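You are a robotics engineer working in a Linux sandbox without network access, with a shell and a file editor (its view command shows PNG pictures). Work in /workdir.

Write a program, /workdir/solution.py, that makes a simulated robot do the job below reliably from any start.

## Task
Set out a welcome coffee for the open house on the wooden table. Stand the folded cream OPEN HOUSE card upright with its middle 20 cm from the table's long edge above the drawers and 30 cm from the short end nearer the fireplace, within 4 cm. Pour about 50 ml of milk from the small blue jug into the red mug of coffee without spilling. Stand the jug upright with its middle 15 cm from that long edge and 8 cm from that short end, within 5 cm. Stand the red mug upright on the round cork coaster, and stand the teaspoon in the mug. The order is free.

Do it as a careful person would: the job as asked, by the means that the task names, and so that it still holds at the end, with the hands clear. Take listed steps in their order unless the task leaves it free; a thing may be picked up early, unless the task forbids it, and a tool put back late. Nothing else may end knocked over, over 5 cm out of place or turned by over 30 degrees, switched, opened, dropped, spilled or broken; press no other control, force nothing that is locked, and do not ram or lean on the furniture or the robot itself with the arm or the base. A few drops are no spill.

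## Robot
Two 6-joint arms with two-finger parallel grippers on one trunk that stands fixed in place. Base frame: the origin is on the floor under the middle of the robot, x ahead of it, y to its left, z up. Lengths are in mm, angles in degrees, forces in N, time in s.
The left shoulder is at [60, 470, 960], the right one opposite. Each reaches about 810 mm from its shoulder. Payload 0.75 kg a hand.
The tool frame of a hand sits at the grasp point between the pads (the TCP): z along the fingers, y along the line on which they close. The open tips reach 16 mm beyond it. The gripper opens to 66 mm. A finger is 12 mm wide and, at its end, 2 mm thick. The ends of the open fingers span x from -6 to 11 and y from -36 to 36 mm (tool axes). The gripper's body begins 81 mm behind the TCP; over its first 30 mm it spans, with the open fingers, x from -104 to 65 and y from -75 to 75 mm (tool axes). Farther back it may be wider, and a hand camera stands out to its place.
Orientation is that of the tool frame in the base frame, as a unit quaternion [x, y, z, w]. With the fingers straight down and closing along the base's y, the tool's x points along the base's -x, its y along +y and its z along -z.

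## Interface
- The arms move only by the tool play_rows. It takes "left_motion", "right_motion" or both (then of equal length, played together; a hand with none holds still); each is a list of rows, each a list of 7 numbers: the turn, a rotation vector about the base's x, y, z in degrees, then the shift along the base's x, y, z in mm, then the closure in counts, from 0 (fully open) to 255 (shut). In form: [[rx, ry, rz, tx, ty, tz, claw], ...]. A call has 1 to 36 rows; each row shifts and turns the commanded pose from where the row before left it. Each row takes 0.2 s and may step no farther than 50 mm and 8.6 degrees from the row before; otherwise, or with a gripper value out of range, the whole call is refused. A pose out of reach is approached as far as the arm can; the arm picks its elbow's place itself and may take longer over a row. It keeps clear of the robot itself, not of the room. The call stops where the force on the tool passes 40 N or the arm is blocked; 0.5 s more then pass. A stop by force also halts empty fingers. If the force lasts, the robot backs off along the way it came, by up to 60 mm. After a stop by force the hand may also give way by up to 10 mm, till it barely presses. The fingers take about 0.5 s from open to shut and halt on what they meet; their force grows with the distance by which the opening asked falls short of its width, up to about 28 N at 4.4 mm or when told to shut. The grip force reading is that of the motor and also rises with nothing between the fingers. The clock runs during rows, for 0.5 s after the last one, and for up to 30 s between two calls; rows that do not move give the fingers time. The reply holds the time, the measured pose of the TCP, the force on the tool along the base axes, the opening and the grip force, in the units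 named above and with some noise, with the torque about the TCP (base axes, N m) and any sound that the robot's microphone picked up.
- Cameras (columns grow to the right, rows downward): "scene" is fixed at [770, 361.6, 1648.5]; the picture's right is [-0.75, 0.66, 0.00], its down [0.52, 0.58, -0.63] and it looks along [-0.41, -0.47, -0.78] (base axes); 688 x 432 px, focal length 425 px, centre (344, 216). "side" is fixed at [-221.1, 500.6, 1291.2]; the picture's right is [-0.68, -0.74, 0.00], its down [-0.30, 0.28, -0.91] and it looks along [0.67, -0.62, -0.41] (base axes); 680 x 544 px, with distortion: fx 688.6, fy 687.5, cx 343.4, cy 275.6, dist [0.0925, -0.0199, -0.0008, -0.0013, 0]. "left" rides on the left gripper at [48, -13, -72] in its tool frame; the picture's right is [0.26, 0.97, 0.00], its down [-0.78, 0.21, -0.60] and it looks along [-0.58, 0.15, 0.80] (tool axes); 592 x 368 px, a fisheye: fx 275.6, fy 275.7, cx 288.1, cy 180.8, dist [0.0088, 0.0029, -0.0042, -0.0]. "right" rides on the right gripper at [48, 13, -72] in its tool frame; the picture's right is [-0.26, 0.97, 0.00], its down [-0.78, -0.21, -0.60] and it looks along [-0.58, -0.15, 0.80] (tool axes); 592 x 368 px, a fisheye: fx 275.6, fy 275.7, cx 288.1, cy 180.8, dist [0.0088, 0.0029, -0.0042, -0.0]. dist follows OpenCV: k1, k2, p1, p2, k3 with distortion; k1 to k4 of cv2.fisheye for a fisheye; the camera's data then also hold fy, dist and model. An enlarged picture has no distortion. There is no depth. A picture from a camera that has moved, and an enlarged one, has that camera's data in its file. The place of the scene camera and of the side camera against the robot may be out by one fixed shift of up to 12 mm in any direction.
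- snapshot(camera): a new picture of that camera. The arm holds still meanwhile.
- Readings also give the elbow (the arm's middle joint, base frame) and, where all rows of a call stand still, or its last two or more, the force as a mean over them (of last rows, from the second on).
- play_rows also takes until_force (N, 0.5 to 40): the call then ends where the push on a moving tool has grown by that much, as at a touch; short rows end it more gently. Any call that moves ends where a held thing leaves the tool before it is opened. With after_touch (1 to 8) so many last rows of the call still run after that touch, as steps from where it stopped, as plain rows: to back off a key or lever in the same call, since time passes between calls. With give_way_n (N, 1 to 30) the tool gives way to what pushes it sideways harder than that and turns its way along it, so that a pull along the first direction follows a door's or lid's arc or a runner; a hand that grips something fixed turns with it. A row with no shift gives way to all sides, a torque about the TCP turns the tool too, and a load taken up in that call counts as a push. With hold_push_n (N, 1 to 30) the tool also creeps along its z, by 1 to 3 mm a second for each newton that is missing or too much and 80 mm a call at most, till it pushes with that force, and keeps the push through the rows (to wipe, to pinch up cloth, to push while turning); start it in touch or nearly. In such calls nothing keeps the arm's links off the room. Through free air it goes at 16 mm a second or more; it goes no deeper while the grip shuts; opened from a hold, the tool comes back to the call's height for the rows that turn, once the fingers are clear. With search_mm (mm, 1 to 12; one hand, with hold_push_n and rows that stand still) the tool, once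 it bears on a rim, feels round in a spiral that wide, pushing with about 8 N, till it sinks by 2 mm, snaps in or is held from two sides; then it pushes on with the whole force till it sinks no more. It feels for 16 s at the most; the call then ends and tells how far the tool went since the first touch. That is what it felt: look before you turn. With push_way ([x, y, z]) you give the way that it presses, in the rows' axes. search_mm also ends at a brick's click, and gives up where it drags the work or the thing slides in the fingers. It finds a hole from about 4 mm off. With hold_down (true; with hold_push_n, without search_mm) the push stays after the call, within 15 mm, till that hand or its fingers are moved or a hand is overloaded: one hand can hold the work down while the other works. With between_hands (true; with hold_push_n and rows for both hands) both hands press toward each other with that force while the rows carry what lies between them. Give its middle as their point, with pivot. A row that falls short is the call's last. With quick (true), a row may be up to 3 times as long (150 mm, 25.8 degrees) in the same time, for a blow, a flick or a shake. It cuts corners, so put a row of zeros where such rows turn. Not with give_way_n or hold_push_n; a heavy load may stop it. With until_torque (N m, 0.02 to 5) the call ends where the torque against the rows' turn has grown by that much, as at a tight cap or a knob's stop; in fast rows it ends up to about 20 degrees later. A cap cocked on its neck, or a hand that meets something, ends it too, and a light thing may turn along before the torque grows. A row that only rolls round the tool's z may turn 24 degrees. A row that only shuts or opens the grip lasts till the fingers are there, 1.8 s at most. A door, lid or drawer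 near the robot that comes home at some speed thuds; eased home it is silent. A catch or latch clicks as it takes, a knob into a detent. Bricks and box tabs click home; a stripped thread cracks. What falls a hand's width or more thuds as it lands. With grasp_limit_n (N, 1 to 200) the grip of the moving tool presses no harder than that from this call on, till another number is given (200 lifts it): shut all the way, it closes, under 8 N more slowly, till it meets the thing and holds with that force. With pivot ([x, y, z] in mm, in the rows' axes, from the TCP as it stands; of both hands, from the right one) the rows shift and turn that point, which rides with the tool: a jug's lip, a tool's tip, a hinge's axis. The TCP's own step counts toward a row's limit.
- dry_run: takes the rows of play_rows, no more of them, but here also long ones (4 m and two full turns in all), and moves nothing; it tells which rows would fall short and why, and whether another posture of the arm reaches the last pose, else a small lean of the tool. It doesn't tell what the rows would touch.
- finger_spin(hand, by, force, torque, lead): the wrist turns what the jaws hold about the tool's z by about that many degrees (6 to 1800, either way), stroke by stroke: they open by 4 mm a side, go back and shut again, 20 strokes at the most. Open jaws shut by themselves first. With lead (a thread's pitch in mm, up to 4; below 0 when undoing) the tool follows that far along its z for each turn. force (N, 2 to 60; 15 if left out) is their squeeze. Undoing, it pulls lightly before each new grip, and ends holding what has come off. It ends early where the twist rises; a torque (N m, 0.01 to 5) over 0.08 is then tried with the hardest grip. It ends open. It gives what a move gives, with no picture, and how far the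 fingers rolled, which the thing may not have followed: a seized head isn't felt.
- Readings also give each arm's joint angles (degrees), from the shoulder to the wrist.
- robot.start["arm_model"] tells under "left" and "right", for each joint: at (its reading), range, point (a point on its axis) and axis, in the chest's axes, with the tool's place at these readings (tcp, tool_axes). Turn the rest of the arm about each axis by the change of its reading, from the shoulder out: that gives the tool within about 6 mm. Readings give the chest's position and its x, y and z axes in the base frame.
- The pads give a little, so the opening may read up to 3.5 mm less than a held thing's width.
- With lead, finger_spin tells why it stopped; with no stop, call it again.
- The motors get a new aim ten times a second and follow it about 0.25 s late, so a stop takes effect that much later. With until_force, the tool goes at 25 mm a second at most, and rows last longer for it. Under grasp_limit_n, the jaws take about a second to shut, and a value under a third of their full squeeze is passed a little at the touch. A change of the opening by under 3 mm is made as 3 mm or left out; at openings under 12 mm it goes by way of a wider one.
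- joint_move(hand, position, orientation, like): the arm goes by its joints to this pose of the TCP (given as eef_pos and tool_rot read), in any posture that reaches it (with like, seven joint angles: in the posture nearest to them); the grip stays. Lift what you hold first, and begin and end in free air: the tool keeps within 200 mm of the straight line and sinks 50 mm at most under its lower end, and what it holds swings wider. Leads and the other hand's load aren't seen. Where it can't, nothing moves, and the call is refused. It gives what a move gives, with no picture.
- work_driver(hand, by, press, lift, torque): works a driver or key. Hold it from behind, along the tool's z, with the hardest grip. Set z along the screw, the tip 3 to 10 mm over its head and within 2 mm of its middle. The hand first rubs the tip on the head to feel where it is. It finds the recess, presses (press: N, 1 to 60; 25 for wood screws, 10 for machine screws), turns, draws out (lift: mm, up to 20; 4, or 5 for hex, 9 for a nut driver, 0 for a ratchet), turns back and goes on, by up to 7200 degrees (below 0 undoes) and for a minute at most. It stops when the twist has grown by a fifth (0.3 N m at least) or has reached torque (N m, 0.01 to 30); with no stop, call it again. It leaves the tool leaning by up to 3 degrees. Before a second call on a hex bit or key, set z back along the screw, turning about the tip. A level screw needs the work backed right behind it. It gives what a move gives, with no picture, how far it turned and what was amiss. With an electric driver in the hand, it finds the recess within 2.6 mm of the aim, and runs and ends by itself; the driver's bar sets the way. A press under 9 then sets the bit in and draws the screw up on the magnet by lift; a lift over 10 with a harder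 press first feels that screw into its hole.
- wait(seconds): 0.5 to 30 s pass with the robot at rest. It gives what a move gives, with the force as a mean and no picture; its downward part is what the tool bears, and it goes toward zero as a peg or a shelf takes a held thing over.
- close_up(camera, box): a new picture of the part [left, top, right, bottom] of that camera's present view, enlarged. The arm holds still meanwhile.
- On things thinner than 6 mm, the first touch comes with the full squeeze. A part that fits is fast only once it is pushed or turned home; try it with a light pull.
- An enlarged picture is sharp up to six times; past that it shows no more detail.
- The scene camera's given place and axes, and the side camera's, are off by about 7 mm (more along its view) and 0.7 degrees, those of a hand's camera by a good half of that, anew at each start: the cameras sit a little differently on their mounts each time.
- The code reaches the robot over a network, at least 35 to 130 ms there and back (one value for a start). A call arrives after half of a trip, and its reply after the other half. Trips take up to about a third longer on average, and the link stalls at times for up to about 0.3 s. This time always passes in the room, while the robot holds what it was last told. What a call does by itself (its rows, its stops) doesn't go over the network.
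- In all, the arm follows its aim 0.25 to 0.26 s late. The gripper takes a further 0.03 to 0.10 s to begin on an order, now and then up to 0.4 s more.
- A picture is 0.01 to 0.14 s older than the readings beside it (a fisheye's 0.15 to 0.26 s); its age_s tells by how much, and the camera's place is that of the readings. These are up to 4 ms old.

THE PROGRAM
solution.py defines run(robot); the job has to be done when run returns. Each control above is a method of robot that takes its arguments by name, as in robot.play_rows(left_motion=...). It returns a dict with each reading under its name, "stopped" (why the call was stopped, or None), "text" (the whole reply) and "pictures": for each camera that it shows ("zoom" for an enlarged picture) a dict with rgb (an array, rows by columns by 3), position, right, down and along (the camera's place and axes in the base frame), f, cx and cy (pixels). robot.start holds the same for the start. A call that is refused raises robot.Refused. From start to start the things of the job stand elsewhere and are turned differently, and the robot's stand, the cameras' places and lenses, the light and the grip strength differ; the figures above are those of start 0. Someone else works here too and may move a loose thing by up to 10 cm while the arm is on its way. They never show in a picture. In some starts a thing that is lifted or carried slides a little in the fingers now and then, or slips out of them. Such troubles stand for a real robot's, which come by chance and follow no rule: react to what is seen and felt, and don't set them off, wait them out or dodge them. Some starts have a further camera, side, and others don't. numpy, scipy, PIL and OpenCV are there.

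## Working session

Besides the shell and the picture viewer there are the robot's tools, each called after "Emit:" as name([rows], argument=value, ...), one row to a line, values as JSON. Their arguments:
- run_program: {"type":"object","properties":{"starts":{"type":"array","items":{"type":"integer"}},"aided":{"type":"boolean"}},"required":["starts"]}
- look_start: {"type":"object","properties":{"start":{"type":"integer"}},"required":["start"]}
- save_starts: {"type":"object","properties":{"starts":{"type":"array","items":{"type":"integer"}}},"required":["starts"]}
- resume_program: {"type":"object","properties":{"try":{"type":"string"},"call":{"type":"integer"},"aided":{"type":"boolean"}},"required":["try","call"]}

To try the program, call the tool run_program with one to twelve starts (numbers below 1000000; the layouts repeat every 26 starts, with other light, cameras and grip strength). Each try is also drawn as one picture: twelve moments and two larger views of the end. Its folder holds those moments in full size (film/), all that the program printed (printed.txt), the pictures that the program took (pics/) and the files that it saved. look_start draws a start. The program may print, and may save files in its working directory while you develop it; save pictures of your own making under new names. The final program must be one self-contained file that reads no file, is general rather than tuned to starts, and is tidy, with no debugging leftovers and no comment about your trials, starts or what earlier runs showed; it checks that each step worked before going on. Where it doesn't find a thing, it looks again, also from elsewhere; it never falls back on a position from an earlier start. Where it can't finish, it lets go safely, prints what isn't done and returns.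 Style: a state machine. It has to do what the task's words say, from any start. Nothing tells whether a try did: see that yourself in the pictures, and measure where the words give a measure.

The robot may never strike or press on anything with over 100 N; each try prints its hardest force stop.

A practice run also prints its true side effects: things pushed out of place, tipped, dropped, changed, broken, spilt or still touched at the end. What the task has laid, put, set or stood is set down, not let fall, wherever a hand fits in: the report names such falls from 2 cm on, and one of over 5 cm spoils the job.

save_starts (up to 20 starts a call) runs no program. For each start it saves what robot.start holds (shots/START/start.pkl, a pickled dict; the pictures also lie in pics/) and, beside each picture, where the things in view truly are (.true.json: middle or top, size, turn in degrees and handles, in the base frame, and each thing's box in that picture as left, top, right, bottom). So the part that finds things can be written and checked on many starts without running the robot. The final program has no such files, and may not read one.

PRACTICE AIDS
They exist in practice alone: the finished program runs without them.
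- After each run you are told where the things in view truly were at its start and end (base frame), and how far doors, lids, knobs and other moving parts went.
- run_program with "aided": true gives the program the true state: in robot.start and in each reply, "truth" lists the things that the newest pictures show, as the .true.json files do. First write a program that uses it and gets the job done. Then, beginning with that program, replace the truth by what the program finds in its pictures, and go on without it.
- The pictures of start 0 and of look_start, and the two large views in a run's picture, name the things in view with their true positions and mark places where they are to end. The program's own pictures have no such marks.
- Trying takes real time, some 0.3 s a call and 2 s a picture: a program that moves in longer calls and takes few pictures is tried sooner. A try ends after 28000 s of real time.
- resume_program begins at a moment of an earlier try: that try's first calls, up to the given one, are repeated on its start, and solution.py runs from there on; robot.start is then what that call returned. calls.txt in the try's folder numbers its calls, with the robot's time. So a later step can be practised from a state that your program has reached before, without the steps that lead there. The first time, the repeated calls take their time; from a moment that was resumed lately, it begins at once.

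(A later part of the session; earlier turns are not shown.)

```bash
cd /workdir && grep -h "level\|errand\|put_down\|straighten" runs/034_start334/log.txt | cut -c1-150; echo; grep -h "level\|errand\|put_down\|straighten" runs/034_start343/log.txt | cut -c1-150;  echo; grep -h "errand\|put_down\|TROUB" runs/034_start329/log.txt | cut -c1-150
```

```text
[ 66   107]   errand spoon left aim hand lean 10 at [92.8  0.  17.2] leeway 16 move 68 0 s
[135   231]   errand mug left aim hand lean 0 at [ 3.2 37.  90. ] leeway 37 move 4 16 s
[187   294] == put_down mug cpu 65
[201   312]   errand mug left aim hand lean 0 at [ 3.2 37.  90. ] leeway 43 move 4 14 s
[274   398]   errand card right aside_aim hand lean 50 at [-38.2   0.   46.7] leeway 13 move 181 9 s
[341   477]   errand card left aim hand lean 28 at [-38.3   0.   46.6] leeway 19 move 97 3 s
[418   567]   errand jug left aim hand lean 10 at [20.3 19.9 90.3] leeway 47 move 23 1 s
[427   580]   level 60.99 in 35.0..78.0 60.8:0.70 61.0:0.96 74.0:0.07 tilt 0.0
[459   614] == put_down jug cpu 109
[478   645]   errand jug left aim hand lean 10 at [20.3 19.9 90.3] leeway 46 move 23 2 s
[486   654]   level 61.05 in 59.5..67.0 61.2:0.54 61.0:0.97 74.0:0.07 tilt 0.0
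[551   732]   level 60.86 in 59.5..77.1 61.0:0.30 60.5:0.64 83.5:0.04 tilt 40.0
[563   741]   level 60.92 in 59.4..77.0 61.0:0.28 60.0:0.26 85.2:0.04 tilt 45.0
[575   750]   level 61.23 in 59.4..77.0 61.0:0.28 30.0:0.00 84.8:0.05 tilt 50.0
[587   760]   level 61.13 in 59.7..77.3 61.0:0.28 30.0:0.00 84.8:0.05 tilt 55.0
[599   769]   level 61.21 in 59.6..77.2 61.0:0.28 30.0:0.00 85.5:0.05 tilt 60.0
[611   778]   level 63.82 in 59.7..77.3 64.2:0.33 30.0:0.00 85.0:0.05 tilt 65.0
[623   787]   level 68.67 in 62.3..79.9 69.0:0.34 30.0:0.00 84.8:0.04 tilt 70.0
[635   796]   level 71.87 in 67.2..81.1 72.2:0.39 30.0:0.00 84.8:0.04 tilt 73.2
[647   804]   level 73.04 in 70.4..80.1 73.2:0.42 30.0:0.00 73.0:0.05 tilt 74.3
[647   804] == straighten jug cpu 124
[662   824]   level 72.71 in 59.5..79.0 72.8:0.73 72.5:0.73 73.0:0.17 tilt 0.0

[ 68   110]   errand spoon left aim hand lean 10 at [99.1  0.  16.1] leeway 29 move 6 0 s
[133   220]   errand mug left aim hand lean 0 at [-30.4  21.3  90. ] leeway 40 move 0 10 s
[200   301]   errand card right aim hand lean 58 at [-39.9   0.   45.2] leeway 20 move 98 8 s
[284   406]   errand jug left aim hand lean 0 at [ 23.7 -15.7  90. ] leeway 33 move 26 2 s
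[292   416]   level 60.87 in 35.0..78.0 61.0:0.72 61.0:0.92 85.8:0.10 tilt 0.0
[357   492]   level 60.98 in 59.4..77.0 61.0:0.57 61.0:0.76 82.5:0.07 tilt 40.0
[370   504]   level 60.93 in 59.5..77.1 61.0:0.58 60.8:0.63 82.5:0.08 tilt 45.0
[382   514]   level 60.8 in 59.4..77.0 61.2:0.58 60.8:0.47 85.2:0.08 tilt 50.0
[394   524]   level 61.01 in 59.3..76.9 61.0:0.59 30.0:0.00 82.5:0.08 tilt 55.0
[406   534]   level 63.6 in 59.5..77.1 63.8:0.81 30.0:0.00 82.5:0.08 tilt 60.0
[418   544]   level 70.94 in 62.1..79.7 70.8:0.81 30.0:0.00 82.5:0.07 tilt 65.0
[432   555]   level 72.96 in 69.4..80.3 72.8:0.57 30.0:0.00 73.0:0.09 tilt 66.6
[432   555] == straighten jug cpu 83
[445   572]   level 72.77 in 59.4..79.0 72.8:0.81 72.5:0.69 73.5:0.36 tilt 0.0

[ 68   107]   errand spoon left aim hand lean 20 at [101.9   0.   15.6] leeway 22 move 2 0 s
[141   218]   errand mug left aside_aim hand lean 0 at [  3.2 -37.   90. ] leeway 33 move 47 18 s
[210   308]   errand card right aside_aim hand lean 28 at [-32.7   0.   49.6] leeway 24 move 87 4 s
[282   393]   errand card left aim hand lean 15 at [ 7.2  0.  48.6] leeway 15 move 8 1 s
[365   484]   errand mug left aim hand lean 0 at [  9.6 -35.9  90. ] leeway 39 move 0 1 s
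[441   575]   errand jug left aim hand lean 0 at [ 23.7 -15.7  90. ] leeway 33 move 25 2 s
[490   629] == put_down jug cpu 100
[507   650]   errand jug left aim hand lean 0 at [19.6 20.6 90. ] leeway 32 move 24 2 s
```

```bash
cd /workdir; ls; wc -l src/*.py; cat build.sh; diff -r src /tmp/src_034 && echo same; awk 'length>120' src/*.py | head
```

```text
__pycache__
build.sh
dev
m1.png
m2.png
pics
runs
shots
solution.py
src
src_old
start0
    16 src/00_head.py
   126 src/10_geometry.py
   270 src/20_shapes.py
    85 src/25_belief.py
   369 src/30_vision.py
   144 src/40_arm.py
   172 src/45_motion.py
   280 src/50_room.py
   290 src/60_plan.py
   114 src/65_grips.py
   562 src/90_job.py
  2428 total
#!/bin/bash
# build.sh : solution.py = parts.  build.sh dev/hooks.py : with the logging hooks appended
cd /workdir
cat src/*.py $@ > solution.py
python -m py_compile solution.py && wc -l solution.py
same
```

```bash
cd /workdir; cat src/00_head.py src/90_job.py
```

```text
"""Set out a welcome coffee: card, mug on its coaster, milk, jug and teaspoon."""

import collections
import contextlib
import functools
import itertools
import math

import cv2
import numpy as np
from scipy.interpolate import CubicSpline
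from scipy.linalg import block_diag
from scipy.optimize import linprog
from scipy.spatial.distance import cdist
from scipy.spatial.transform import Rotation

# ----------------------------------------------------------------------------
# The job: a state machine. Each state is a method that returns the next one.
# ----------------------------------------------------------------------------

# Goals: how far from the long edge and the short end; how far off a thing may be put, and be found afterwards.
Goal = collections.namedtuple("Goal", "measures leeway tolerance")
GOALS = {"card": Goal((200, 300), 22, 32), "jug": Goal((150, 80), 26, 38)}
# The point of a thing that counts as its middle; that of the jug lies a little toward its handle.
MIDDLES = {"card": (0, 0, 0), "jug": (9, 0, 0)}

MILK_ML = 50.0
ML_PER_MM = math.pi * MUG_BORE ** 2 / 1000
ML_PER_DEGREE = 4.0
# Tilts of the jug: up to which nothing runs out, and at which it is empty.
DRY_TILT, LAST_TILT = 35.0, 100.0

# The things in their best order, with what has to be found for each.
NEEDS = {"spoon": {"spoon", "mug"}, "card": {"card"}, "mug": {"mug", "coaster"}, "jug": {"jug", "mug"}}
MOST_TRIES = 7
# A plan that costs less than this is taken without looking for another.
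EASY = 1.6


class Errand:
    """One thing being moved. `aim` makes its aim from where things are now."""

    def __init__(self, name, thing, aim, arm, grip, move, way):
        self.name, self.thing, self.aim, self.arm, self.grip = name, thing, aim, arm, grip
        self.move, self.way = move, way
        self.replans = self.setbacks = self.width = 0

    @property
    def hold(self):
        """The hand's pose in the frame of the held thing."""
        return inv(self.thing.local)


class Milk:
    """How far the pouring has got. `gauged` is the steepest tilt that the known level accounts for."""

    def __init__(self):
        self.first_level = self.level = self.mug_at = self.side = self.hold = None
        self.tilt, self.steepest, self.gauged = 0.0, DRY_TILT, DRY_TILT
        self.lookouts = []

    @property
    def poured(self):
        return 0.0 if self.level is None else (self.level - self.first_level) * ML_PER_MM

    @property
    def enough(self):
        return self.poured > MILK_ML - 6


class Job:
    def __init__(self, robot):
        self.link = Link(robot)
        self.room = Room(self.link)
        self.errand, self.milk = None, Milk()
        self.tries, self.looks = collections.Counter(), collections.Counter()
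        self.rest_postures, self.views, self.misses = {}, [], collections.defaultdict(list)
        self.checked = False

    def run(self):
        state = self.survey
        while state:
            try:
                state = state()
            except Trouble as trouble:
                print(f"{state.__name__}: {trouble}")
                state = self.recover

    # What is done, and what is aimed at.

    def done(self, name):
        things = self.room.things
        if not NEEDS[name] <= things.keys() - self.room.missing or self.room.corner is None:
            return False
        thing = things[name]
        if name == "spoon":
            return thing.parent is things["mug"]
        if name == "mug":
            return length((thing.at - things["coaster"].at)[:2]) < 12
        off = length(self.room.measures(apply(thing.T, MIDDLES[name])) - GOALS[name].measures)
        return off < GOALS[name].tolerance and lean(thing.T) < 2 and (name == "card" or self.milk.enough)

    def grips(self, name):
        """The grips on a thing; they cost more for each miss with a like one."""
        kinds = {"spoon": spoon_grips, "card": card_grips, "jug": jug_grips,
                 "mug": functools.partial(mug_grips, self.milk.level or 0)}

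        def misses(grip):
            return sum(miss.opening == grip.opening and tips_apart(miss.T, grip.T) < 12 for miss in self.misses[name])

        return [grip._replace(cost=grip.cost + 0.7 * misses(grip)) for grip in kinds[name]()]

    def aim(self, name):
        if name == "spoon":
            return dipping(self.room)
        if name == "mug":
            return self.coaster_aim()
        if name == "card" or self.milk.enough or self.milk.steepest >= LAST_TILT:
            return self.goal_aim(name)
        mug = self.room.things["mug"]
        costs = self.side_costs(mug.T) / 4
        if self.errand and self.milk.side is not None:
            costs = costs + np.abs(wrap(SIDES - self.milk.side)) / 60
        return pouring(mug.at, costs, then=self.goal_aim("jug"))

    def goal_aim(self, name):
        goal, poses, costs = GOALS[name], [], []
        offsets = np.vstack([np.zeros(3), circle(goal.leeway / 2, 0, 4), circle(goal.leeway, 0, 8)])
        for offset, yaw in itertools.product(offsets, range(0, 360, 15)):
            poses.append(standing(self.room.spot(*goal.measures) + offset - rot_z(yaw) @ MIDDLES[name], yaw, TABLE_Z))
            costs.append(0.6 * (length(offset) / goal.leeway) ** 2)
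        return setting(self.room, name, poses, costs)

    def side_costs(self, mug):
        """What it costs to pour from each side of a mug in this pose."""
        leaning = bearing(self.room.things["spoon"].local[:3, 0]) if self.done("spoon") else 0
        beyond = self.room.beyond_free_area(np.array([tilted_jug(mug[:3, 3], side, 0)[:3, 3] for side in SIDES]))
        return beside_cost(SIDES - yaw_of(mug)) + beside_cost(SIDES - yaw_of(mug) - leaning) + beyond / 20

    def coaster_aim(self):
        """The mug goes on the coaster turned so that the jug can get at it and past it."""
        room, yaws = self.room, np.arange(0, 360, 15)
        coaster, jug = room.things["coaster"], room.things.get("jug")
        poses = [standing(coaster.at, yaw, TABLE_Z + Disc.height) for yaw in yaws]
        costs = beside_cost(yaws - bearing(room.spot(*GOALS["jug"].measures) - coaster.at)) / 8
        if jug and not self.milk.enough:
            pour = pouring(poses[0][:3, 3], 0 * SIDES, then=None)
            for k, T in enumerate(poses):
                pour.costs = self.side_costs(T)
                costs[k] += 3 * min(prospects(room, jug.T[None], jug_grips(), pour)[0], 3)
        return setting(room, "mug", poses, costs - costs.min(), support=coaster)

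    def aside_aim(self, name, onward=False, clear_of=None):
        """Some free spot near by: one from which the thing can go on to its goal, or one away from another thing."""
        room = self.room
        spots = [room.spot(u, v) for u, v in itertools.product(*(np.arange(55, end + 1, 35) for end in room.free_area))]
        poses = np.array([standing(spot, yaw, TABLE_Z) for spot in spots for yaw in range(0, 360, 30)])
        costs = np.linalg.norm(poses[:, :2, 3] - room.things[name].at[:2], axis=1) / 400
        if name == "spoon":
            costs = costs + room.beyond_free_area(np.array([apply(T, Spoon.end) for T in poses])) / 15
        if onward:
            costs = costs + prospects(room, poses, self.grips(name), self.aim(name))
        if clear_of is not None:
            costs = costs + 3 * shortfall(np.linalg.norm(poses[:, :2, 3] - clear_of[:2], axis=1), 110, 220)
        return setting(room, name, poses, costs)

    def plan(self, name, aim, **options):
        """The cheapest errand that takes a thing to an aim: (cost, errand)."""
        thing, aim = self.room.things[name], functools.partial(aim, name, **options)
        cost, choice = plan_pick(self.room, thing, self.grips(name), aim())
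        return cost, choice and Errand(name, thing, aim, *choice)

    def after(self, errand):
        """Suppose an errand to be done."""
        aim = errand.aim()
        return self.room.supposing(errand.name, aim.then.moves[0, -1] if aim.then else aim.moves[errand.move, -1])

    def plan_to_goal(self, name):
        """Take a thing to its goal, or to a stop from which that is easier: (cost of all stages, first errand)."""
        direct = self.plan(name, self.aim)
        if direct[0] < (np.inf if name == "spoon" else EASY):
            return direct
        cost, errand = self.plan(name, self.aside_aim, onward=True)
        if cost < direct[0]:
            with self.after(errand):
                cost += 0.3 + self.tries[name] + self.plan(name, self.aim)[0]
        return min(direct, (cost, errand), key=first)

    def next_errand(self, waiting):
        """Go on with the first waiting thing that can be moved. If that is hard, see whether it gets easier with
        another thing at its goal or set aside."""
        for name in waiting:
            best, at = self.plan_to_goal(name), self.room.things[name].at
            others = [other for other in ("mug", "jug", "card") if other != name and self.may_try(other)]
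            helps = [(0.2, other, self.aim, {}) for other in others if other in waiting]
            away = {"onward": True, "clear_of": at}
            helps += [(1.0 + self.tries[other], other, self.aside_aim, away) for other in others]
            for extra, other, aim, options in helps:
                if best[0] > EASY + extra:
                    cost, errand = self.plan(other, aim, **options)
                    if errand:
                        with self.after(errand):
                            cost = extra + max(0, cost - EASY) + self.plan_to_goal(name)[0]
                        best = min(best, (cost, errand), key=first)
            if best[0] < np.inf:
                return best[1]
        return None

    def may_try(self, name):
        return NEEDS[name] <= self.room.things.keys() and self.tries[name] < MOST_TRIES

    # Steps that several states share.

    def rest_arms(self):
        """Take the arms out of the way, the one that worked first."""
        for arm in sorted(self.link.arms, key=lambda arm: arm.hand.at[2]):
            if arm not in self.rest_postures:
                self.rest_postures[arm] = rest_posture(self.room, arm)
            if np.abs(arm.q - self.rest_postures[arm]).max() > 8:
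                travel(self.room, arm, self.rest_postures[arm])

    def holds(self):
        """Whether the thing is in the fingers. One that has slipped down on the table may have its very top there."""
        arm, thing = self.errand.arm, self.errand.thing
        low = apply(arm.hand.T, FINGER_TIPS)[2] < TABLE_Z + thing.shape.height + 10
        return arm.opening > (self.errand.width / 2 if low else EMPTY_OPENING)

    def watch(self):
        """Look at the held thing and all else, with the other hand too if it is posted by the mug."""
        arm = self.errand.arm
        self.room.observe([arm, arm.other] if self.milk.side is not None else [arm])
        if not self.holds():
            raise Trouble(f"the {self.errand.name} is no longer held")

    def has_slid(self):
        """Whether the held thing has slid so far in the fingers that it is worth taking hold of it anew."""
        errand = self.errand
        return errand.name != "spoon" and self.tries[errand.name] < 5 and tips_apart(errand.hold, errand.grip.held) > 9

    def place_below(self):
        """The pose in which the held thing would rest if it were set down where it is."""
        return self.room.resting_poses(self.errand.name, self.errand.thing.T)[-1]

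    def has_room_below(self):
        room, errand, rest = self.room, self.errand, self.place_below()
        aim = setting(room, errand.name, [rest], [0], support=room.things.get("coaster"))
        cost, _ = aim.plan(room, errand.arm, errand.thing, errand.grip._replace(held=errand.hold), errand.thing.T)
        return cost < np.inf and room.beyond_free_area(rest[:3, 3]) < 20

    def touch_down(self, end):
        """Press the held thing gently toward a pose until it is seen to be there."""
        errand = self.errand
        for press in (2, 4, 6):
            errand.arm.go([shifted(end, -press * UP) @ errand.hold], 15, learn=False)
            self.watch()
            if errand.thing.at[2] < end[2, 3] + 3:
                break

    def read_level(self):
        """Measure the level in the mug; False if it is not to be seen. While the jug is upright and casts no shade
        in the mug, the reading may overrule earlier ones that were too high."""
        milk, bounds = self.milk, (35, 78)
        if milk.level is not None:
            rise = 6 + 2 * (milk.steepest - milk.gauged) * ML_PER_DEGREE / ML_PER_MM
            bounds = (milk.level if milk.tilt else milk.first_level) - 1.5, milk.level + rise
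        level = self.room.level(self.errand.arm.other, *bounds)
        if level is not None:
            milk.first_level, milk.level, milk.gauged = milk.first_level or level, level, milk.steepest
        return level is not None

    # The states.

    def survey(self):
        """Find the things, and learn where the hands and cameras truly are by looking at them from several sides."""
        room, bulky = self.room, SHAPES.keys() - {"spoon"}
        room.search_table([room.masked("scene", room.lenses["scene"])], bulky)
        self.rest_arms()
        room.observe([])
        if room.missing & bulky:
            room.search_table([room.picture("scene")], room.missing & bulky)
            room.observe([])
        self.rest_postures.clear()
        for arm in self.link.arms:
            views, pictures = unlike_views(arm, room.middle + 20 * UP, 4), []
            for q in views[::-1]:
                travel(room, arm, q)
                pictures.append(room.picture(arm.name))
                if len(pictures) >= 3 and room.calibrate_mount(arm, pictures):
                    break
            for q in views:
                travel(room, arm, q)
                self.views.append(room.keep(room.observe([arm], doubt=10)[0]))
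            self.rest_arms()
        for picture in self.views:
            room.register(picture)
        room.search_table(self.views + [room.picture(name) for name in room.fixed], SHAPES)
        return self.inspect

    def inspect(self):
        """With the hands out of the way, see where everything is."""
        self.errand = self.milk.side = None
        self.rest_arms()
        self.room.observe([])
        return self.search if self.room.missing else self.choose

    def search(self):
        """Look for a missing thing from another side."""
        room = self.room
        name = min(room.missing)
        self.looks[name] += 1
        if self.looks[name] > 6:
            print(f"the {name} is not to be found")
            room.forget(name)
        else:
            where = room.things[name].at if name in room.things and self.looks[name] < 4 else room.middle
            self.look_from_elsewhere(where, self.looks[name])
            if name in room.missing:
                room.search_table([self.views[-1], room.picture("scene")], room.missing)
                self.look_from_elsewhere(where, self.looks[name])
        for found in self.looks.keys() & room.sighted:
            del self.looks[found]
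        return self.search if room.missing else self.choose

    def look_from_elsewhere(self, where, turn):
        """Observe a place through the camera of the nearer arm, from one of several viewpoints."""
        arm = min(self.link.arms, key=lambda arm: length(arm.kinematics.shoulder - where))
        if np.abs(arm.other.q - self.rest_postures[arm.other]).max() > 8:
            self.rest_arms()
        views = unlike_views(arm, where + 20 * UP, 4)
        if views:
            travel(self.room, arm, views[turn % len(views)])
        self.views.append(self.room.keep(self.room.observe([arm])[0]))

    def find_table(self):
        """Find the corner of the table from which the goals are measured."""
        room = self.room
        self.tries["table"] += 1
        if not room.things or self.tries["table"] > 3:
            print("the table's corner is not to be found")
            return self.finish
        pictures = self.views + [room.picture(name) for name in room.fixed]
        if not room.fix_corner(pictures, [goal.measures for goal in GOALS.values()]):
            for turn in range(3):
                self.look_from_elsewhere(room.middle + 90 * heading(120 * turn + 40 * self.tries["table"]), turn)
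        return self.choose

    def choose(self):
        """Decide what to move next, and with which arm and grip."""
        room = self.room
        self.rest_arms()
        if room.corner is None:
            return self.find_table
        waiting = [name for name in NEEDS if self.may_try(name) and not self.done(name)]
        if not waiting:
            return self.finish if self.checked else self.check
        self.errand, self.checked = self.next_errand(waiting), False
        if self.errand is None:
            print("no way is found to move the", " or the ".join(waiting))
            return self.finish
        self.tries[self.errand.name] += 1
        return self.post_lookout if self.errand.aim().then else self.approach

    def check(self):
        """Before ending, look from near by at the standing things that the fixed cameras have not confirmed."""
        self.checked = True
        self.room.missing |= self.room.things.keys() - self.room.sighted - {"coaster", "spoon"}
        return self.search if self.room.missing else self.choose

    def post_lookout(self):
        """Put the free hand where its camera sees into the mug all through the pouring, and read the level."""
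        room, errand, milk = self.room, self.errand, self.milk
        arm, held, aim = errand.arm, errand.grip.held, errand.aim()
        tilts, milk.side = aim.moves[errand.move], SIDES[errand.move]
        _, (_, onward) = aim.then.plan(room, arm, errand.thing, errand.grip, tilts[0])
        hands = np.array([backed(errand.thing.T @ held, HOVER)] + [T @ held for T in (*errand.way, *tilts, *onward)])
        screens = [cloud for T in tilts[4:6] for cloud in pouring_screens(arm, T, held, room.things["mug"])]
        busy = swept(arm, [arm.q, *arm.solve(hands)])
        travel(room, arm.other, lookout(room, arm.other, busy, screens, milk.lookouts))
        milk.lookouts.append(bearing(arm.other.camera.at - room.things["mug"].at))
        room.observe([arm.other])
        if not self.read_level():
            raise Trouble("the level in the mug is not to be seen")
        return self.approach

    def approach(self):
        """Bring the open fingers round the thing, looking again at each stage."""
        room, errand = self.room, self.errand
        arm, thing, grip = errand.arm, errand.thing, errand.grip
        layout, sighted = room.layout(), False
        watched = set(SHAPES) if self.tries[errand.name] < 4 else {errand.name}
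        above = 4 * UP * (errand.name == "spoon")
        arm.set_fingers(grip.opening)
        travel(room, arm, arm.solve(backed(thing.T @ grip.T, HOVER)))
        for distance, speed in ((25, 60), (0, 30), (0, 15)):
            room.observe([arm])
            sighted |= errand.name in room.sighted
            if room.missing & watched or room.changed_since(layout, 14):
                print("things are not where they were")
                return self.withdraw
            aim = shifted(backed(thing.T @ grip.T, distance), above)
            if length((aim - arm.hand.T)[:3, 3]) > 1.5:
                arm.go([aim], speed, within=1.2)
        if not sighted:
            raise Trouble(f"the {errand.name} is not seen between the fingers")
        return self.grasp

    def grasp(self):
        errand = self.errand
        arm, thing, grip = errand.arm, errand.thing, errand.grip
        if errand.name == "spoon":
            press = min(1.5 + self.tries["spoon"], 5)
            arm.go([shifted(thing.T @ grip.T, -press * UP)], 15, learn=False)
        arm.set_fingers(0, grip.force)
        if not grip.widths[0] <= arm.opening <= grip.widths[1]:
            self.misses[errand.name].append(grip)
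            arm.set_fingers(grip.opening, grip.force)
            raise Trouble(f"the fingers missed the {errand.name}")
        thing.place(thing.T @ grip.T @ inv(grip.held), arm.hand)
        arm.load, errand.width = thing, arm.opening
        if errand.name == "spoon":
            thing.shape = HELD_SPOON
        return self.lift

    def lift(self):
        arm = self.errand.arm
        arm.go([shifted(arm.hand.T, LIFT * UP)], 25, within=2)
        self.watch()
        return self.carry

    def carry(self):
        """Take the held thing to where its move begins; plan anew if it slips or something is moved meanwhile."""
        room, errand = self.room, self.errand
        if self.has_slid() and self.has_room_below():
            return self.put_down
        arm, thing, aim = errand.arm, errand.thing, errand.aim()
        errand.replans += 1
        _, choice = aim.plan(room, arm, thing, errand.grip._replace(held=errand.hold), thing.T)
        if choice is None or errand.replans > 8:
            raise Trouble(f"there is no way on for the {errand.name}")
        errand.move, way = choice
        layout = room.layout()
        for leg in (way[:2], way[2:]) if aim.level else [None]:
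            if leg:
                arm.go([T @ errand.hold for T in leg], 60, within=2)
            else:
                rise = TABLE_Z + 70 - thing.cloud[:, 2].min()
                if rise > 0 and arm.leeway(shifted(arm.hand.T, rise * UP)) > 0:
                    arm.go([shifted(arm.hand.T, rise * UP)], 80)
                travel(room, arm, arm.solve(aim.moves[errand.move, 0] @ errand.hold))
            self.watch()
            if room.changed_since(layout, 9) or self.has_slid() and self.has_room_below():
                return self.carry
        if aim.then:
            self.milk.mug_at, self.milk.side, self.milk.hold = room.things["mug"].at, SIDES[errand.move], errand.hold
            return self.pour
        return self.lower

    def pour(self):
        """Tilt the jug one step further, as far as the level in the mug allows, and let the milk run."""
        errand, milk = self.errand, self.milk
        if milk.tilt:
            tilt = milk.steepest + np.clip(0.65 * (MILK_ML - milk.poured) / ML_PER_DEGREE, 1, 5)
        else:
            tilt = max(DRY_TILT + 5, milk.steepest - 5)
        tilts = [t for t in TILTS if milk.tilt <= t < tilt] + [tilt]
        milk.tilt, milk.steepest = tilt, max(milk.steepest, tilt)
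        errand.arm.go([tilted_jug(milk.mug_at, milk.side, t) @ errand.hold for t in tilts], 25, within=2)
        self.link.call("wait", seconds=2)
        self.watch()
        milk.steepest = max(milk.steepest, lean(errand.thing.T) - 1)
        if milk.steepest > milk.gauged:
            errand.replans = 0
            if not self.read_level():
                return self.straighten
        mug_moved = length(self.room.things["mug"].at - milk.mug_at) > 7
        finished = milk.poured > MILK_ML - 2.5 or milk.steepest >= LAST_TILT
        return self.straighten if finished or mug_moved or self.has_slid() else self.pour

    def straighten(self):
        """Tilt the jug back, and see how much is in the mug."""
        errand, milk = self.errand, self.milk
        poses = [tilted_jug(milk.mug_at, milk.side, t) for t in TILTS[::-1] if t < milk.tilt]
        way = [T @ errand.hold for T in poses]
        if errand.arm.straight([errand.arm.hand.T, *way], leeway=0) is None:
            way = [T @ milk.hold for T in poses]
        errand.arm.go(way, 35, within=2)
        milk.tilt = 0.0
        self.watch()
        if not self.read_level() and not milk.enough:
            raise Trouble("the level in the mug is not to be seen")
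        return self.carry

    def lower(self):
        """Lower the held thing until it rests."""
        errand = self.errand
        *above, end = errand.aim().moves[errand.move]
        errand.arm.go([above[0] @ errand.hold], 30, within=1.5)
        errand.arm.go([T @ errand.hold for T in (*above[1:], shifted(end, 6 * UP))], 45, within=1.5)
        self.touch_down(end)
        return self.release

    def put_down(self):
        """Set a thing that hangs badly in the fingers down where it is."""
        print(f"the {self.errand.name} has slid in the fingers")
        self.touch_down(self.place_below())
        return self.release

    def release(self):
        """Open the fingers, and expect the thing right under where it was held."""
        room, errand = self.room, self.errand
        errand.arm.set_fingers(errand.grip.opening, errand.grip.force)
        errand.arm.load, self.milk.tilt = None, 0.0
        if self.is_spoon_over_mug():
            room.dip(bearing((inv(room.things["mug"].T) @ errand.thing.T)[:3, 0]))
        else:
            room.stand(errand.name, errand.thing.T)
        room.missing.add(errand.name)
        return self.withdraw

    def is_spoon_over_mug(self):
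        if self.errand.name != "spoon":
            return False
        return length((apply(self.errand.thing.T, Spoon.tip) - self.room.things["mug"].at)[:2]) < MUG_BORE + 3

    def withdraw(self):
        """Draw the hand back along its fingers, and look at what it leaves."""
        arm = self.errand.arm
        for distance in (HOVER, HOVER / 2):
            if arm.straight([arm.hand.T, backed(arm.hand.T, distance)], leeway=-3) is not None:
                arm.go([backed(arm.hand.T, distance)], 40)
                break
        self.room.observe([arm])
        return self.inspect

    def recover(self):
        """After trouble, try once more; then get the hand empty by the safest means that is left."""
        errand = self.errand
        if errand is None:
            self.tries["looking"] += 1
            return self.inspect if self.tries["looking"] < 4 else self.report
        errand.setbacks, errand.replans = errand.setbacks + 1, 0
        if errand.arm.load is None:
            return self.withdraw if errand.setbacks < 3 else self.inspect
        if errand.setbacks > 9:
            return self.report
        if not self.holds() or errand.setbacks > 7 or self.is_spoon_over_mug() and errand.thing.at[2] < TABLE_Z + 50:
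            return self.release
        self.watch()
        if errand.thing.at[2] < self.place_below()[2, 3] + 3:
            return self.release
        if errand.setbacks > 1:
            errand.aim = functools.partial(self.aside_aim, errand.name)
        if errand.setbacks > 5:
            return self.sink
        return self.straighten if self.milk.tilt else self.carry

    def sink(self):
        """The last resort with a held thing: straight down with it."""
        arm = self.errand.arm
        arm.go([shifted(arm.hand.T, (TABLE_Z - 1 - self.errand.thing.cloud[:, 2].min()) * UP)], 20, learn=False)
        return self.release

    def finish(self):
        self.errand = None
        self.rest_arms()
        return self.report

    def report(self):
        """Say what isn't done."""
        wants = {"card": "the card does not stand at its place", "mug": "the mug does not stand on the coaster",
                 "spoon": "the spoon does not stand in the mug", "jug": "the jug has not poured and gone to its place"}
        undone = [want for name, want in wants.items() if not self.done(name)]
        outcome = "Not done: " + "; ".join(undone) if undone else "The coffee is set out"
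        print(f"{outcome} ({self.milk.poured:.0f} ml of milk poured)")


def run(robot):
    Job(robot).run()
```

```bash
cd /workdir; cat src/10_geometry.py src/20_shapes.py src/25_belief.py
```

```text
# ----------------------------------------------------------------------------
# Geometry. Millimetres and degrees; a pose is a 4 x 4 matrix.
# ----------------------------------------------------------------------------

UP = np.array([0.0, 0.0, 1.0])


def first(pair):
    return pair[0]


def unit(v):
    v = np.asarray(v, float)
    return v / np.maximum(np.linalg.norm(v, axis=-1, keepdims=True), 1e-9)


def length(v):
    return float(np.linalg.norm(v))


def rot(vector):
    return cv2.Rodrigues(np.radians(np.asarray(vector, float)))[0]


def rot_x(angle):
    c, s = math.cos(math.radians(angle)), math.sin(math.radians(angle))
    return np.array([[1, 0, 0], [0, c, -s], [0, s, c]])


def rot_y(angle):
    c, s = math.cos(math.radians(angle)), math.sin(math.radians(angle))
    return np.array([[c, 0, s], [0, 1, 0], [-s, 0, c]])


def rot_z(angle):
    c, s = math.cos(math.radians(angle)), math.sin(math.radians(angle))
    return np.array([[c, -s, 0], [s, c, 0], [0, 0, 1]])


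def rotvec(R):
    return np.degrees(cv2.Rodrigues(np.ascontiguousarray(R, dtype=float))[0].ravel())


def pose(R=None, p=(0, 0, 0)):
    T = np.eye(4)
    if R is not None:
        T[:3, :3] = R
    T[:3, 3] = p
    return T


def inv(T):
    return pose(T[:3, :3].T, -T[:3, :3].T @ T[:3, 3])


def apply(T, points):
    return np.asarray(points, float) @ T[:3, :3].T + T[:3, 3]


def shifted(T, by):
    return pose(None, by) @ T


def backed(T, distance):
    return T @ pose(None, [0, 0, -distance])


def twisted(T, twist):
    """The pose turned about its own origin by twist[:3], then shifted by twist[3:]."""
    return pose(rot(twist[:3]) @ T[:3, :3], T[:3, 3] + twist[3:])


def twist_between(A, B):
    return np.r_[rotvec(B[:3, :3] @ A[:3, :3].T), B[:3, 3] - A[:3, 3]]


def blend(A, B, share):
    return twisted(A, share * twist_between(A, B))


def heading(angle):
    return rot_z(angle)[:, 0]


def bearing(v):
    return math.degrees(math.atan2(v[1], v[0]))


def wrap(angle):
    return (angle + 180) % 360 - 180


def lean(T):
    """How far the z axis of a pose is from upright."""
    return math.degrees(math.acos(np.clip(T[2, 2], -1, 1)))


def yaw_of(T):
    return np.degrees(np.arctan2(T[..., 1, 0], T[..., 0, 0]))


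def standing(xy, yaw, z):
    return pose(rot_z(yaw), [xy[0], xy[1], z])


def tool_axes(z, x_hint):
    z = unit(z)
    x = unit(x_hint - z * (z @ x_hint))
    return np.column_stack([x, np.cross(z, x), z])


def polyline(points, spacing):
    """Evenly spread points along a polyline."""
    points = np.asarray(points, float)
    run = np.r_[0, np.cumsum(np.linalg.norm(np.diff(points, axis=0), axis=1))]
    at = np.linspace(0, run[-1], max(2, int(run[-1] / spacing) + 1))
    return np.stack([np.interp(at, run, c) for c in points.T], -1)


def square_grid(radius, step):
    """Level offsets that fill a square."""
    ticks = np.arange(-round(radius / step), round(radius / step) + 1) * step
    x, y = np.meshgrid(ticks, ticks)
    return np.stack([x.ravel(), y.ravel(), 0.0 * x.ravel()], -1)


# ----------------------------------------------------------------------------
# Colours and shapes of the things. A shape has its origin on the table.
# ----------------------------------------------------------------------------

TABLE_Z = 760.0
# Steel on wood is less warm in colour than the ground; before any other ground it is just unlike it.
METALS = ("steel", "shiny")


def tint(rgb, kind):
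    """How much colours look like a material, from 0 to 1."""
    r, g, b = rgb[..., 0] + 10, rgb[..., 1] + 10, rgb[..., 2] + 10
    if kind == "blue":
        like = ((b - r) / (b + r) + 0.12) / 0.55
    elif kind == "red":
        like = ((r - g - np.abs(g - b)) / (r + g) - 0.07) / 0.3
    elif kind == "white":
        like = np.log(np.minimum(np.minimum(r, g), b) / 65) / 1.2
    elif kind == "dark":
        like = np.log(135 / np.maximum(np.maximum(r, g), b)) / 0.8
    else:
        warm, yellow = np.log(r / g), np.log(g / b)
        lit = np.clip((g - 35) / 45, 0, 1)
        if kind == "cork":
            like = np.clip((yellow - warm + 0.04) / 0.17, 0, 1) * np.clip((yellow - 0.1) / 0.15, 0, 1) * lit
        elif kind == "cream":
            off = 1.5 * np.maximum(warm - 0.09, 0) + 2 * np.maximum(-warm - 0.04, 0)
            like = (np.minimum(yellow - warm, 0.12) - off + 0.2) / 0.3 * lit
        else:
            like = np.minimum(0.6 - warm - yellow, 0.55 + warm + yellow) / 0.45
    return np.clip(like, 0, 1)


def contrast(inside, outside, kind):
    """How much two colours look like the inner and the outer side of a material's outline, up to 1."""
    if kind not in METALS:
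        return tint(inside, kind) - tint(outside, kind)
    change = np.log((inside + 20) / (outside + 20))
    unlike = np.minimum(np.abs(change).max(-1) / 0.7, 1)
    if kind == "shiny":
        return unlike
    cooler = (change[..., 2] - change[..., 0]) / 0.3
    return np.clip(cooler * (1 + 2 * unlike), -1, 1) * tint(inside, kind)


class Skin:
    """A smooth surface, given as a grid of points that closes round its second axis."""

    def __init__(self, grid, kind):
        self.kind = kind
        self.points = grid
        self.normals = unit(np.cross(np.roll(grid, -1, 1) - np.roll(grid, 1, 1), np.gradient(grid, axis=0)))

    def outline(self, eye):
        p, n = self.points, self.normals
        facing = (n * (p - eye)).sum(-1)
        found = []
        for a, b in (((p, n, facing), [np.roll(x, -1, 1) for x in (p, n, facing)]),
                     ([x[:-1] for x in (p, n, facing)], [x[1:] for x in (p, n, facing)])):
            at = a[2] * b[2] < 0
            w = (a[2][at] / (a[2][at] - b[2][at]))[:, None]
            found.append([a[k][at] * (1 - w) + b[k][at] * w for k in (0, 1)])
        return np.vstack([f[0] for f in found]), unit(np.vstack([f[1] for f in found]))


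class Edge:
    """The border of a flat patch of colour, within a span of |x|, that is seen from the side `face` or from both."""

    def __init__(self, corners, kind, face=None, spacing=4.0, span=(0, np.inf)):
        self.kind, self.face = kind, face
        loop = np.vstack([corners, corners[:1]]).astype(float)
        line = polyline(loop, spacing)
        points = (line[1:] + line[:-1]) / 2
        keep = (np.abs(points[:, 0]) >= span[0]) & (np.abs(points[:, 0]) < span[1])
        self.points, self.along = points[keep], unit(np.diff(line, axis=0))[keep]
        self.normal = unit(np.cross(loop[:-1], loop[1:]).sum(0))

    def outline(self, eye):
        view = eye - self.points
        side = np.sign(view @ self.normal)
        keep = np.ones(len(view), bool) if self.face is None else unit(view) @ unit(self.face) > 0.12
        return self.points[keep], unit(np.cross(self.along, view) * side[:, None])[keep]


class Leaf(Edge):
    """One side of a card that is folded along x. The fold is an outline only while the other side is turned away."""

    def outline(self, eye):
        points, normals = super().outline(eye)
        keep = (np.abs(points[:, 1]) > 0.01) | ((eye - points) @ (self.face * [1, -1, 1]) < 0)
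        return points[keep], normals[keep]


def circle(radius, z, count=72):
    a = np.linspace(0, 2 * np.pi, count, endpoint=False)
    return np.stack([radius * np.cos(a), radius * np.sin(a), z + 0 * a], -1)


def lathe(profile, bulge=None):
    profile = np.asarray(profile, float)
    rings = np.vstack([polyline(profile[k:k + 2], 3.0)[:-1] for k in range(len(profile) - 1)] + [profile[-1:]])
    a = np.linspace(-np.pi, np.pi, 72, endpoint=False)[None]
    z = rings[:, :1] + 0 * a
    r = rings[:, 1:] + (bulge(z, a) if bulge else 0)
    return np.stack([r * np.cos(a), r * np.sin(a), z], -1)


def level_gap(across, up):
    """Signed distance from a body, given how far outside it a point is sideways and in height."""
    return np.hypot(np.maximum(across, 0), np.maximum(up, 0)) + np.minimum(np.maximum(across, up), 0)


class Vessel:
    """A round body with a ring handle toward its x axis."""

    turns, turn_step, blob_error, extent = 360, 8, 64, 56.0

    def __init__(self, kind, profile, handle, thick, wide, bulge=None, rim=None):
        self.kind, self.profile = kind, np.array(profile, float)
        self.height, self.radius = self.profile.max(0)
        self.middle = np.array([0, 0, self.height / 2])
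        curve = CubicSpline(np.linspace(0, 1, len(handle)), handle)
        t, a = np.linspace(0, 1, 27), np.linspace(0, 2 * np.pi, 16, endpoint=False)[None]
        x, z = curve(t).T[:, :, None]
        dx, dz = unit(curve(t, 1)).T[:, :, None]
        tube = np.stack([x + thick * dz * np.cos(a), wide * np.sin(a) + 0 * x, z - thick * dx * np.cos(a)], -1)
        self.handle, self.tube = np.hstack([x, 0 * x, z])[::2], (thick + wide) / 2
        self.body = [Skin(lathe(profile, bulge), kind)]
        if rim:
            self.body.append(Edge(circle(rim, self.height), "white", UP, 3.0))
        self.parts = self.body + [Skin(tube, kind)]
        self.cloud = np.vstack([self.body[0].points[1::4, ::6].reshape(-1, 3), self.body[0].points[-2, ::6],
                                tube[::3, ::4].reshape(-1, 3)])
        self.feet = np.vstack([circle(radius, 0, 36) for radius in np.arange(self.profile[1, 1], 0, -4)])

    def bulk(self, p):
        across = np.hypot(p[..., 0], p[..., 1]) - np.interp(p[..., 2], *self.profile[1:-1].T)
        return level_gap(across, np.maximum(-p[..., 2], p[..., 2] - self.height))

    def gap(self, p):
        to_handle = np.sqrt(((p[..., None, :] - self.handle) ** 2).sum(-1).min(-1))
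        return np.minimum(self.bulk(p), to_handle - self.tube)


class Disc:
    """The coaster."""

    kind, radius, height = "cork", 50.0, 6.0
    turns, turn_step, blob_error, extent = 0, 1, 20, 50.0
    middle = np.array([0, 0, 6.0])

    def __init__(self):
        self.parts = self.body = [Skin(lathe([(0, 48), (0.5, 50), (5.3, 50), (6, 49)]), "cork")]
        self.cloud = circle(self.radius, self.height, 24)

    def gap(self, p):
        return level_gap(np.hypot(p[..., 0], p[..., 1]) - self.radius, p[..., 2] - self.height)

    bulk = gap


class Tent:
    """The folded card, with its ridge along x."""

    kind, radius, height = "cream", 35.0, 55.0
    turns, turn_step, blob_error, extent = 180, 6, 28, 50.0
    middle = np.array([0, 0, 28.0])
    half_length, half_base = 45.0, 23.0

    def __init__(self):
        x, h = self.half_length, self.height
        sides = [np.array([[-x, y, 0], [x, y, 0], [x, 0, h], [-x, 0, h]]) for y in (self.half_base, -self.half_base)]
        # Only its ends tell whether the card has slid along its ridge, so they are parts of their own as well.
        self.parts = self.body = [Leaf(side, "cream", np.array([0, h * np.sign(side[0, 1]), self.half_base]), span=span)
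                                  for span in ((0, np.inf), (x - 0.1, np.inf)) for side in sides]
        self.cloud = np.vstack([part.points[::3] for part in self.parts[:2]] + sides)
        self.feet = np.vstack([polyline(side[:2], 4) for side in sides])

    def gap(self, p):
        slope = math.atan2(self.half_base, self.height)
        across = np.abs(p[..., 1]) * math.cos(slope) + (p[..., 2] - self.height) * math.sin(slope)
        up = np.maximum(p[..., 2] - self.height, -p[..., 2])
        return level_gap(np.maximum(across, up), np.abs(p[..., 0]) - self.half_length)

    bulk = gap


class Spoon:
    """The teaspoon, with its origin under the bowl and its handle toward x."""

    radius, height = 14.0, 14.0
    turns, turn_step, blob_error, extent = 360, 3, 8, 120.0
    middle, tip, end = np.array([(0, 0, 10.0), (-22, 0, 11.0), (117.6, 0, 3.1)])
    # Along the spoon: x, half width, height of the edge.
    stations = np.array([(-22.0, 1.3, 11.1), (-19.0, 7.2, 11.2), (-11.7, 11.4, 11.1), (-1.6, 14.2, 10.7),
                         (8.5, 14.0, 10.7), (16.7, 10.2, 11.7), (22.6, 2.9, 13.0), (35.3, 1.8, 13.6), (60.1, 2.9, 9.2),
                         (84.8, 4.0, 4.2), (109.7, 4.6, 1.9), (115.7, 4.1, 2.7), (117.6, 1.6, 3.1)])
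    feet = polyline([(-12, 0, 4), (0, 0, 0), (15, 0, 6), (35, 0, 12), (85, 0, 3), (110, 0, 0)], 2)

    def __init__(self, kind, spans):
        self.kind = kind
        border = np.vstack([self.stations * [1, -1, 1], self.stations[::-1]])
        self.parts = self.body = [Edge(border, kind, span=span) for span in spans]
        self.cloud = np.vstack([part.points[::2] for part in self.parts] + [border[:1] * [1, 0, 0]])

    def gap(self, p):
        x, half, top = self.stations.T
        across = np.abs(p[..., 1]) - np.interp(p[..., 0], x, half)
        along = np.maximum(x[0] - p[..., 0], p[..., 0] - x[-1])
        return level_gap(np.maximum(across, along), np.abs(p[..., 2] - np.interp(p[..., 0], x, top) + 3) - 3)

    def bulk(self, p):
        return np.full(p.shape[:-1], 99.0)


class Slab:
    """The plate of the robot's trunk."""

    middle, half, extent = np.array([-14.0, 0, 800]), np.array([188.0, 604, 37]), 640.0
    cloud = middle + half * np.array(list(itertools.product((1, -1), repeat=3)))

    def gap(self, p):
        beyond = np.abs(p - self.middle) - self.half
        return level_gap(beyond[..., :2].max(-1), beyond[..., 2])

    bulk = gap


def spout(z, angle):
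    return 8.5 * np.clip((z - 81.8) / 18.2, 0, 1) * np.exp(-((np.pi - np.abs(angle)) / 0.34) ** 2)


# Profiles are pairs of height and radius; handles are pairs of distance from the axis and height.
JUG = Vessel("blue",
             profile=[(0, 23.0), (0.3, 26.1), (1.5, 27.5), (10, 30.5), (20, 33.9), (30, 36.7), (38, 37.5), (46, 36.4),
                      (56, 34.2), (66, 31.9), (76, 30.0), (84, 29.7), (92, 30.2), (98.5, 31.1), (99.7, 30.9),
                      (100, 29.0)],
             handle=[(33.0, 29.8), (50.4, 33.0), (60.5, 42.9), (69.3, 56.6), (68.9, 74.4), (53.3, 87.0), (30.0, 83.0)],
             thick=4.3, wide=6.6, bulge=spout)
MUG = Vessel("red",
             profile=[(0, 32.0), (0.5, 34.8), (2, 37.0), (5, 38.0), (20, 38.3), (50, 38.9), (93, 39.6), (94.6, 39.5),
                      (95, 37.0)],
             handle=[(37.3, 21.4), (54.6, 24.4), (65.4, 39.0), (70.8, 52.0), (69.0, 67.2), (57.1, 79.9), (38.0, 76.2)],
             thick=4.6, wide=7.3, rim=38.5)
JUG_LIP, MUG_BORE, MUG_FLOOR = np.array([-39.0, 0, 100]), 35.5, 7.0
SHAPES = {"jug": JUG, "mug": MUG, "coaster": Disc(), "card": Tent(), "spoon": Spoon("steel", [(0, 22), (22, 120)])}
# Off the table the spoon mirrors whatever is round it, and in the mug only its handle shows.
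HELD_SPOON, DIPPED_SPOON = Spoon("shiny", [(0, 120)]), Spoon("shiny", [(60, 120)])


def resting(shape, T, centre, radius):
    """The lowest pose of a shape under a pose, with a coaster of this radius lying about a centre."""
    level = standing(T[:2, 3], yaw_of(T), TABLE_Z)
    ground = Disc.height * (np.linalg.norm((apply(level, shape.feet) - centre)[:, :2], axis=1) < radius)
    if not ground.any():
        return level
    plane = np.insert(shape.feet[:, :2], 2, 1, axis=1)
    slope_x, slope_y, height = linprog(plane.mean(0), -plane, shape.feet[:, 2] - ground, bounds=(None, None)).x
    return level @ pose(rot(np.degrees([slope_y, -slope_x, 0])), height * UP)


def spoon_in_mug(turn, slope, foot=None):
    """The spoon's pose in the mug, leaning toward `turn` with its tip `foot` behind the middle of the floor.
    Without `foot` it rests on the rim."""
    if foot is None:
        foot = (MUG.height - MUG_FLOOR) * math.tan(math.radians(slope)) - MUG_BORE + 8
    R = rot_y(slope - 90)
    return pose(rot_z(turn)) @ pose(R, [-foot, 0, MUG_FLOOR + 1] - R @ Spoon.tip)


# ----------------------------------------------------------------------------
# Estimation. Cameras, joints and things each have six numbers that are fitted together.
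# ----------------------------------------------------------------------------

class Placed:
    """A pose under estimation: a guess, relative to a parent if there is one, and its correction."""

    def __init__(self, guess, parent=None):
        self.put(guess, parent)

    def put(self, guess, parent=None):
        self.guess, self.parent, self.value = guess, parent, np.zeros(6)

    @property
    def local(self):
        return self.guess @ pose(rot(self.value[:3]), self.value[3:])

    @property
    def T(self):
        return self.local if self.parent is None else self.parent.T @ self.local

    @property
    def at(self):
        return self.T[:3, 3]

    def rides_on(self, other):
        return self is other or isinstance(self.parent, Placed) and self.parent.rides_on(other)

    def lever(self):
        """The twist about the base's origin for one unit of each number of the correction."""
        T = self.T
        R = T[:3, :3]
        return np.block([[R, 0 * R], [np.radians(np.cross(T[:3, 3], R.T).T), R]])


class Joints:
    """An arm's joint readings, with the offsets between them and the true angles as the correction."""

    parent = None

    def __init__(self, kinematics):
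        self.kinematics, self.read, self.value = kinematics, np.zeros(6), np.zeros(6)

    @property
    def T(self):
        return self.kinematics.tool(self.read + self.value)

    def lever(self):
        return self.kinematics.jacobian(self.read + self.value, np.zeros(3))


class Belief:
    """The joint Gaussian distribution of the corrections."""

    def __init__(self):
        self.blocks, self.mean, self.cov = [], np.zeros(0), np.zeros((0, 0))

    def dismiss(self, block):
        keep = np.repeat([b is not block for b in self.blocks], 6).astype(bool)
        self.blocks = [b for b in self.blocks if b is not block]
        self.mean, self.cov = self.mean[keep], self.cov[keep][:, keep]

    def admit(self, block, spread):
        """Estimate a block afresh, with these standard deviations about its present value."""
        self.dismiss(block)
        self.blocks.append(block)
        self.mean, self.cov = np.r_[self.mean, block.value], block_diag(self.cov, np.diag(np.square(spread)))

    @property
    def values(self):
        return np.concatenate([b.value for b in self.blocks])

    def assume(self, values):
        for block, value in zip(self.blocks, values.reshape(-1, 6)):
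            block.value = value.copy()

    def lever(self, placed):
        L = np.zeros((6, len(self.blocks), 6))
        while placed is not None:
            if placed in self.blocks:
                L[:, self.blocks.index(placed)] = placed.lever()
            placed = placed.parent
        return L.reshape(6, -1)
```

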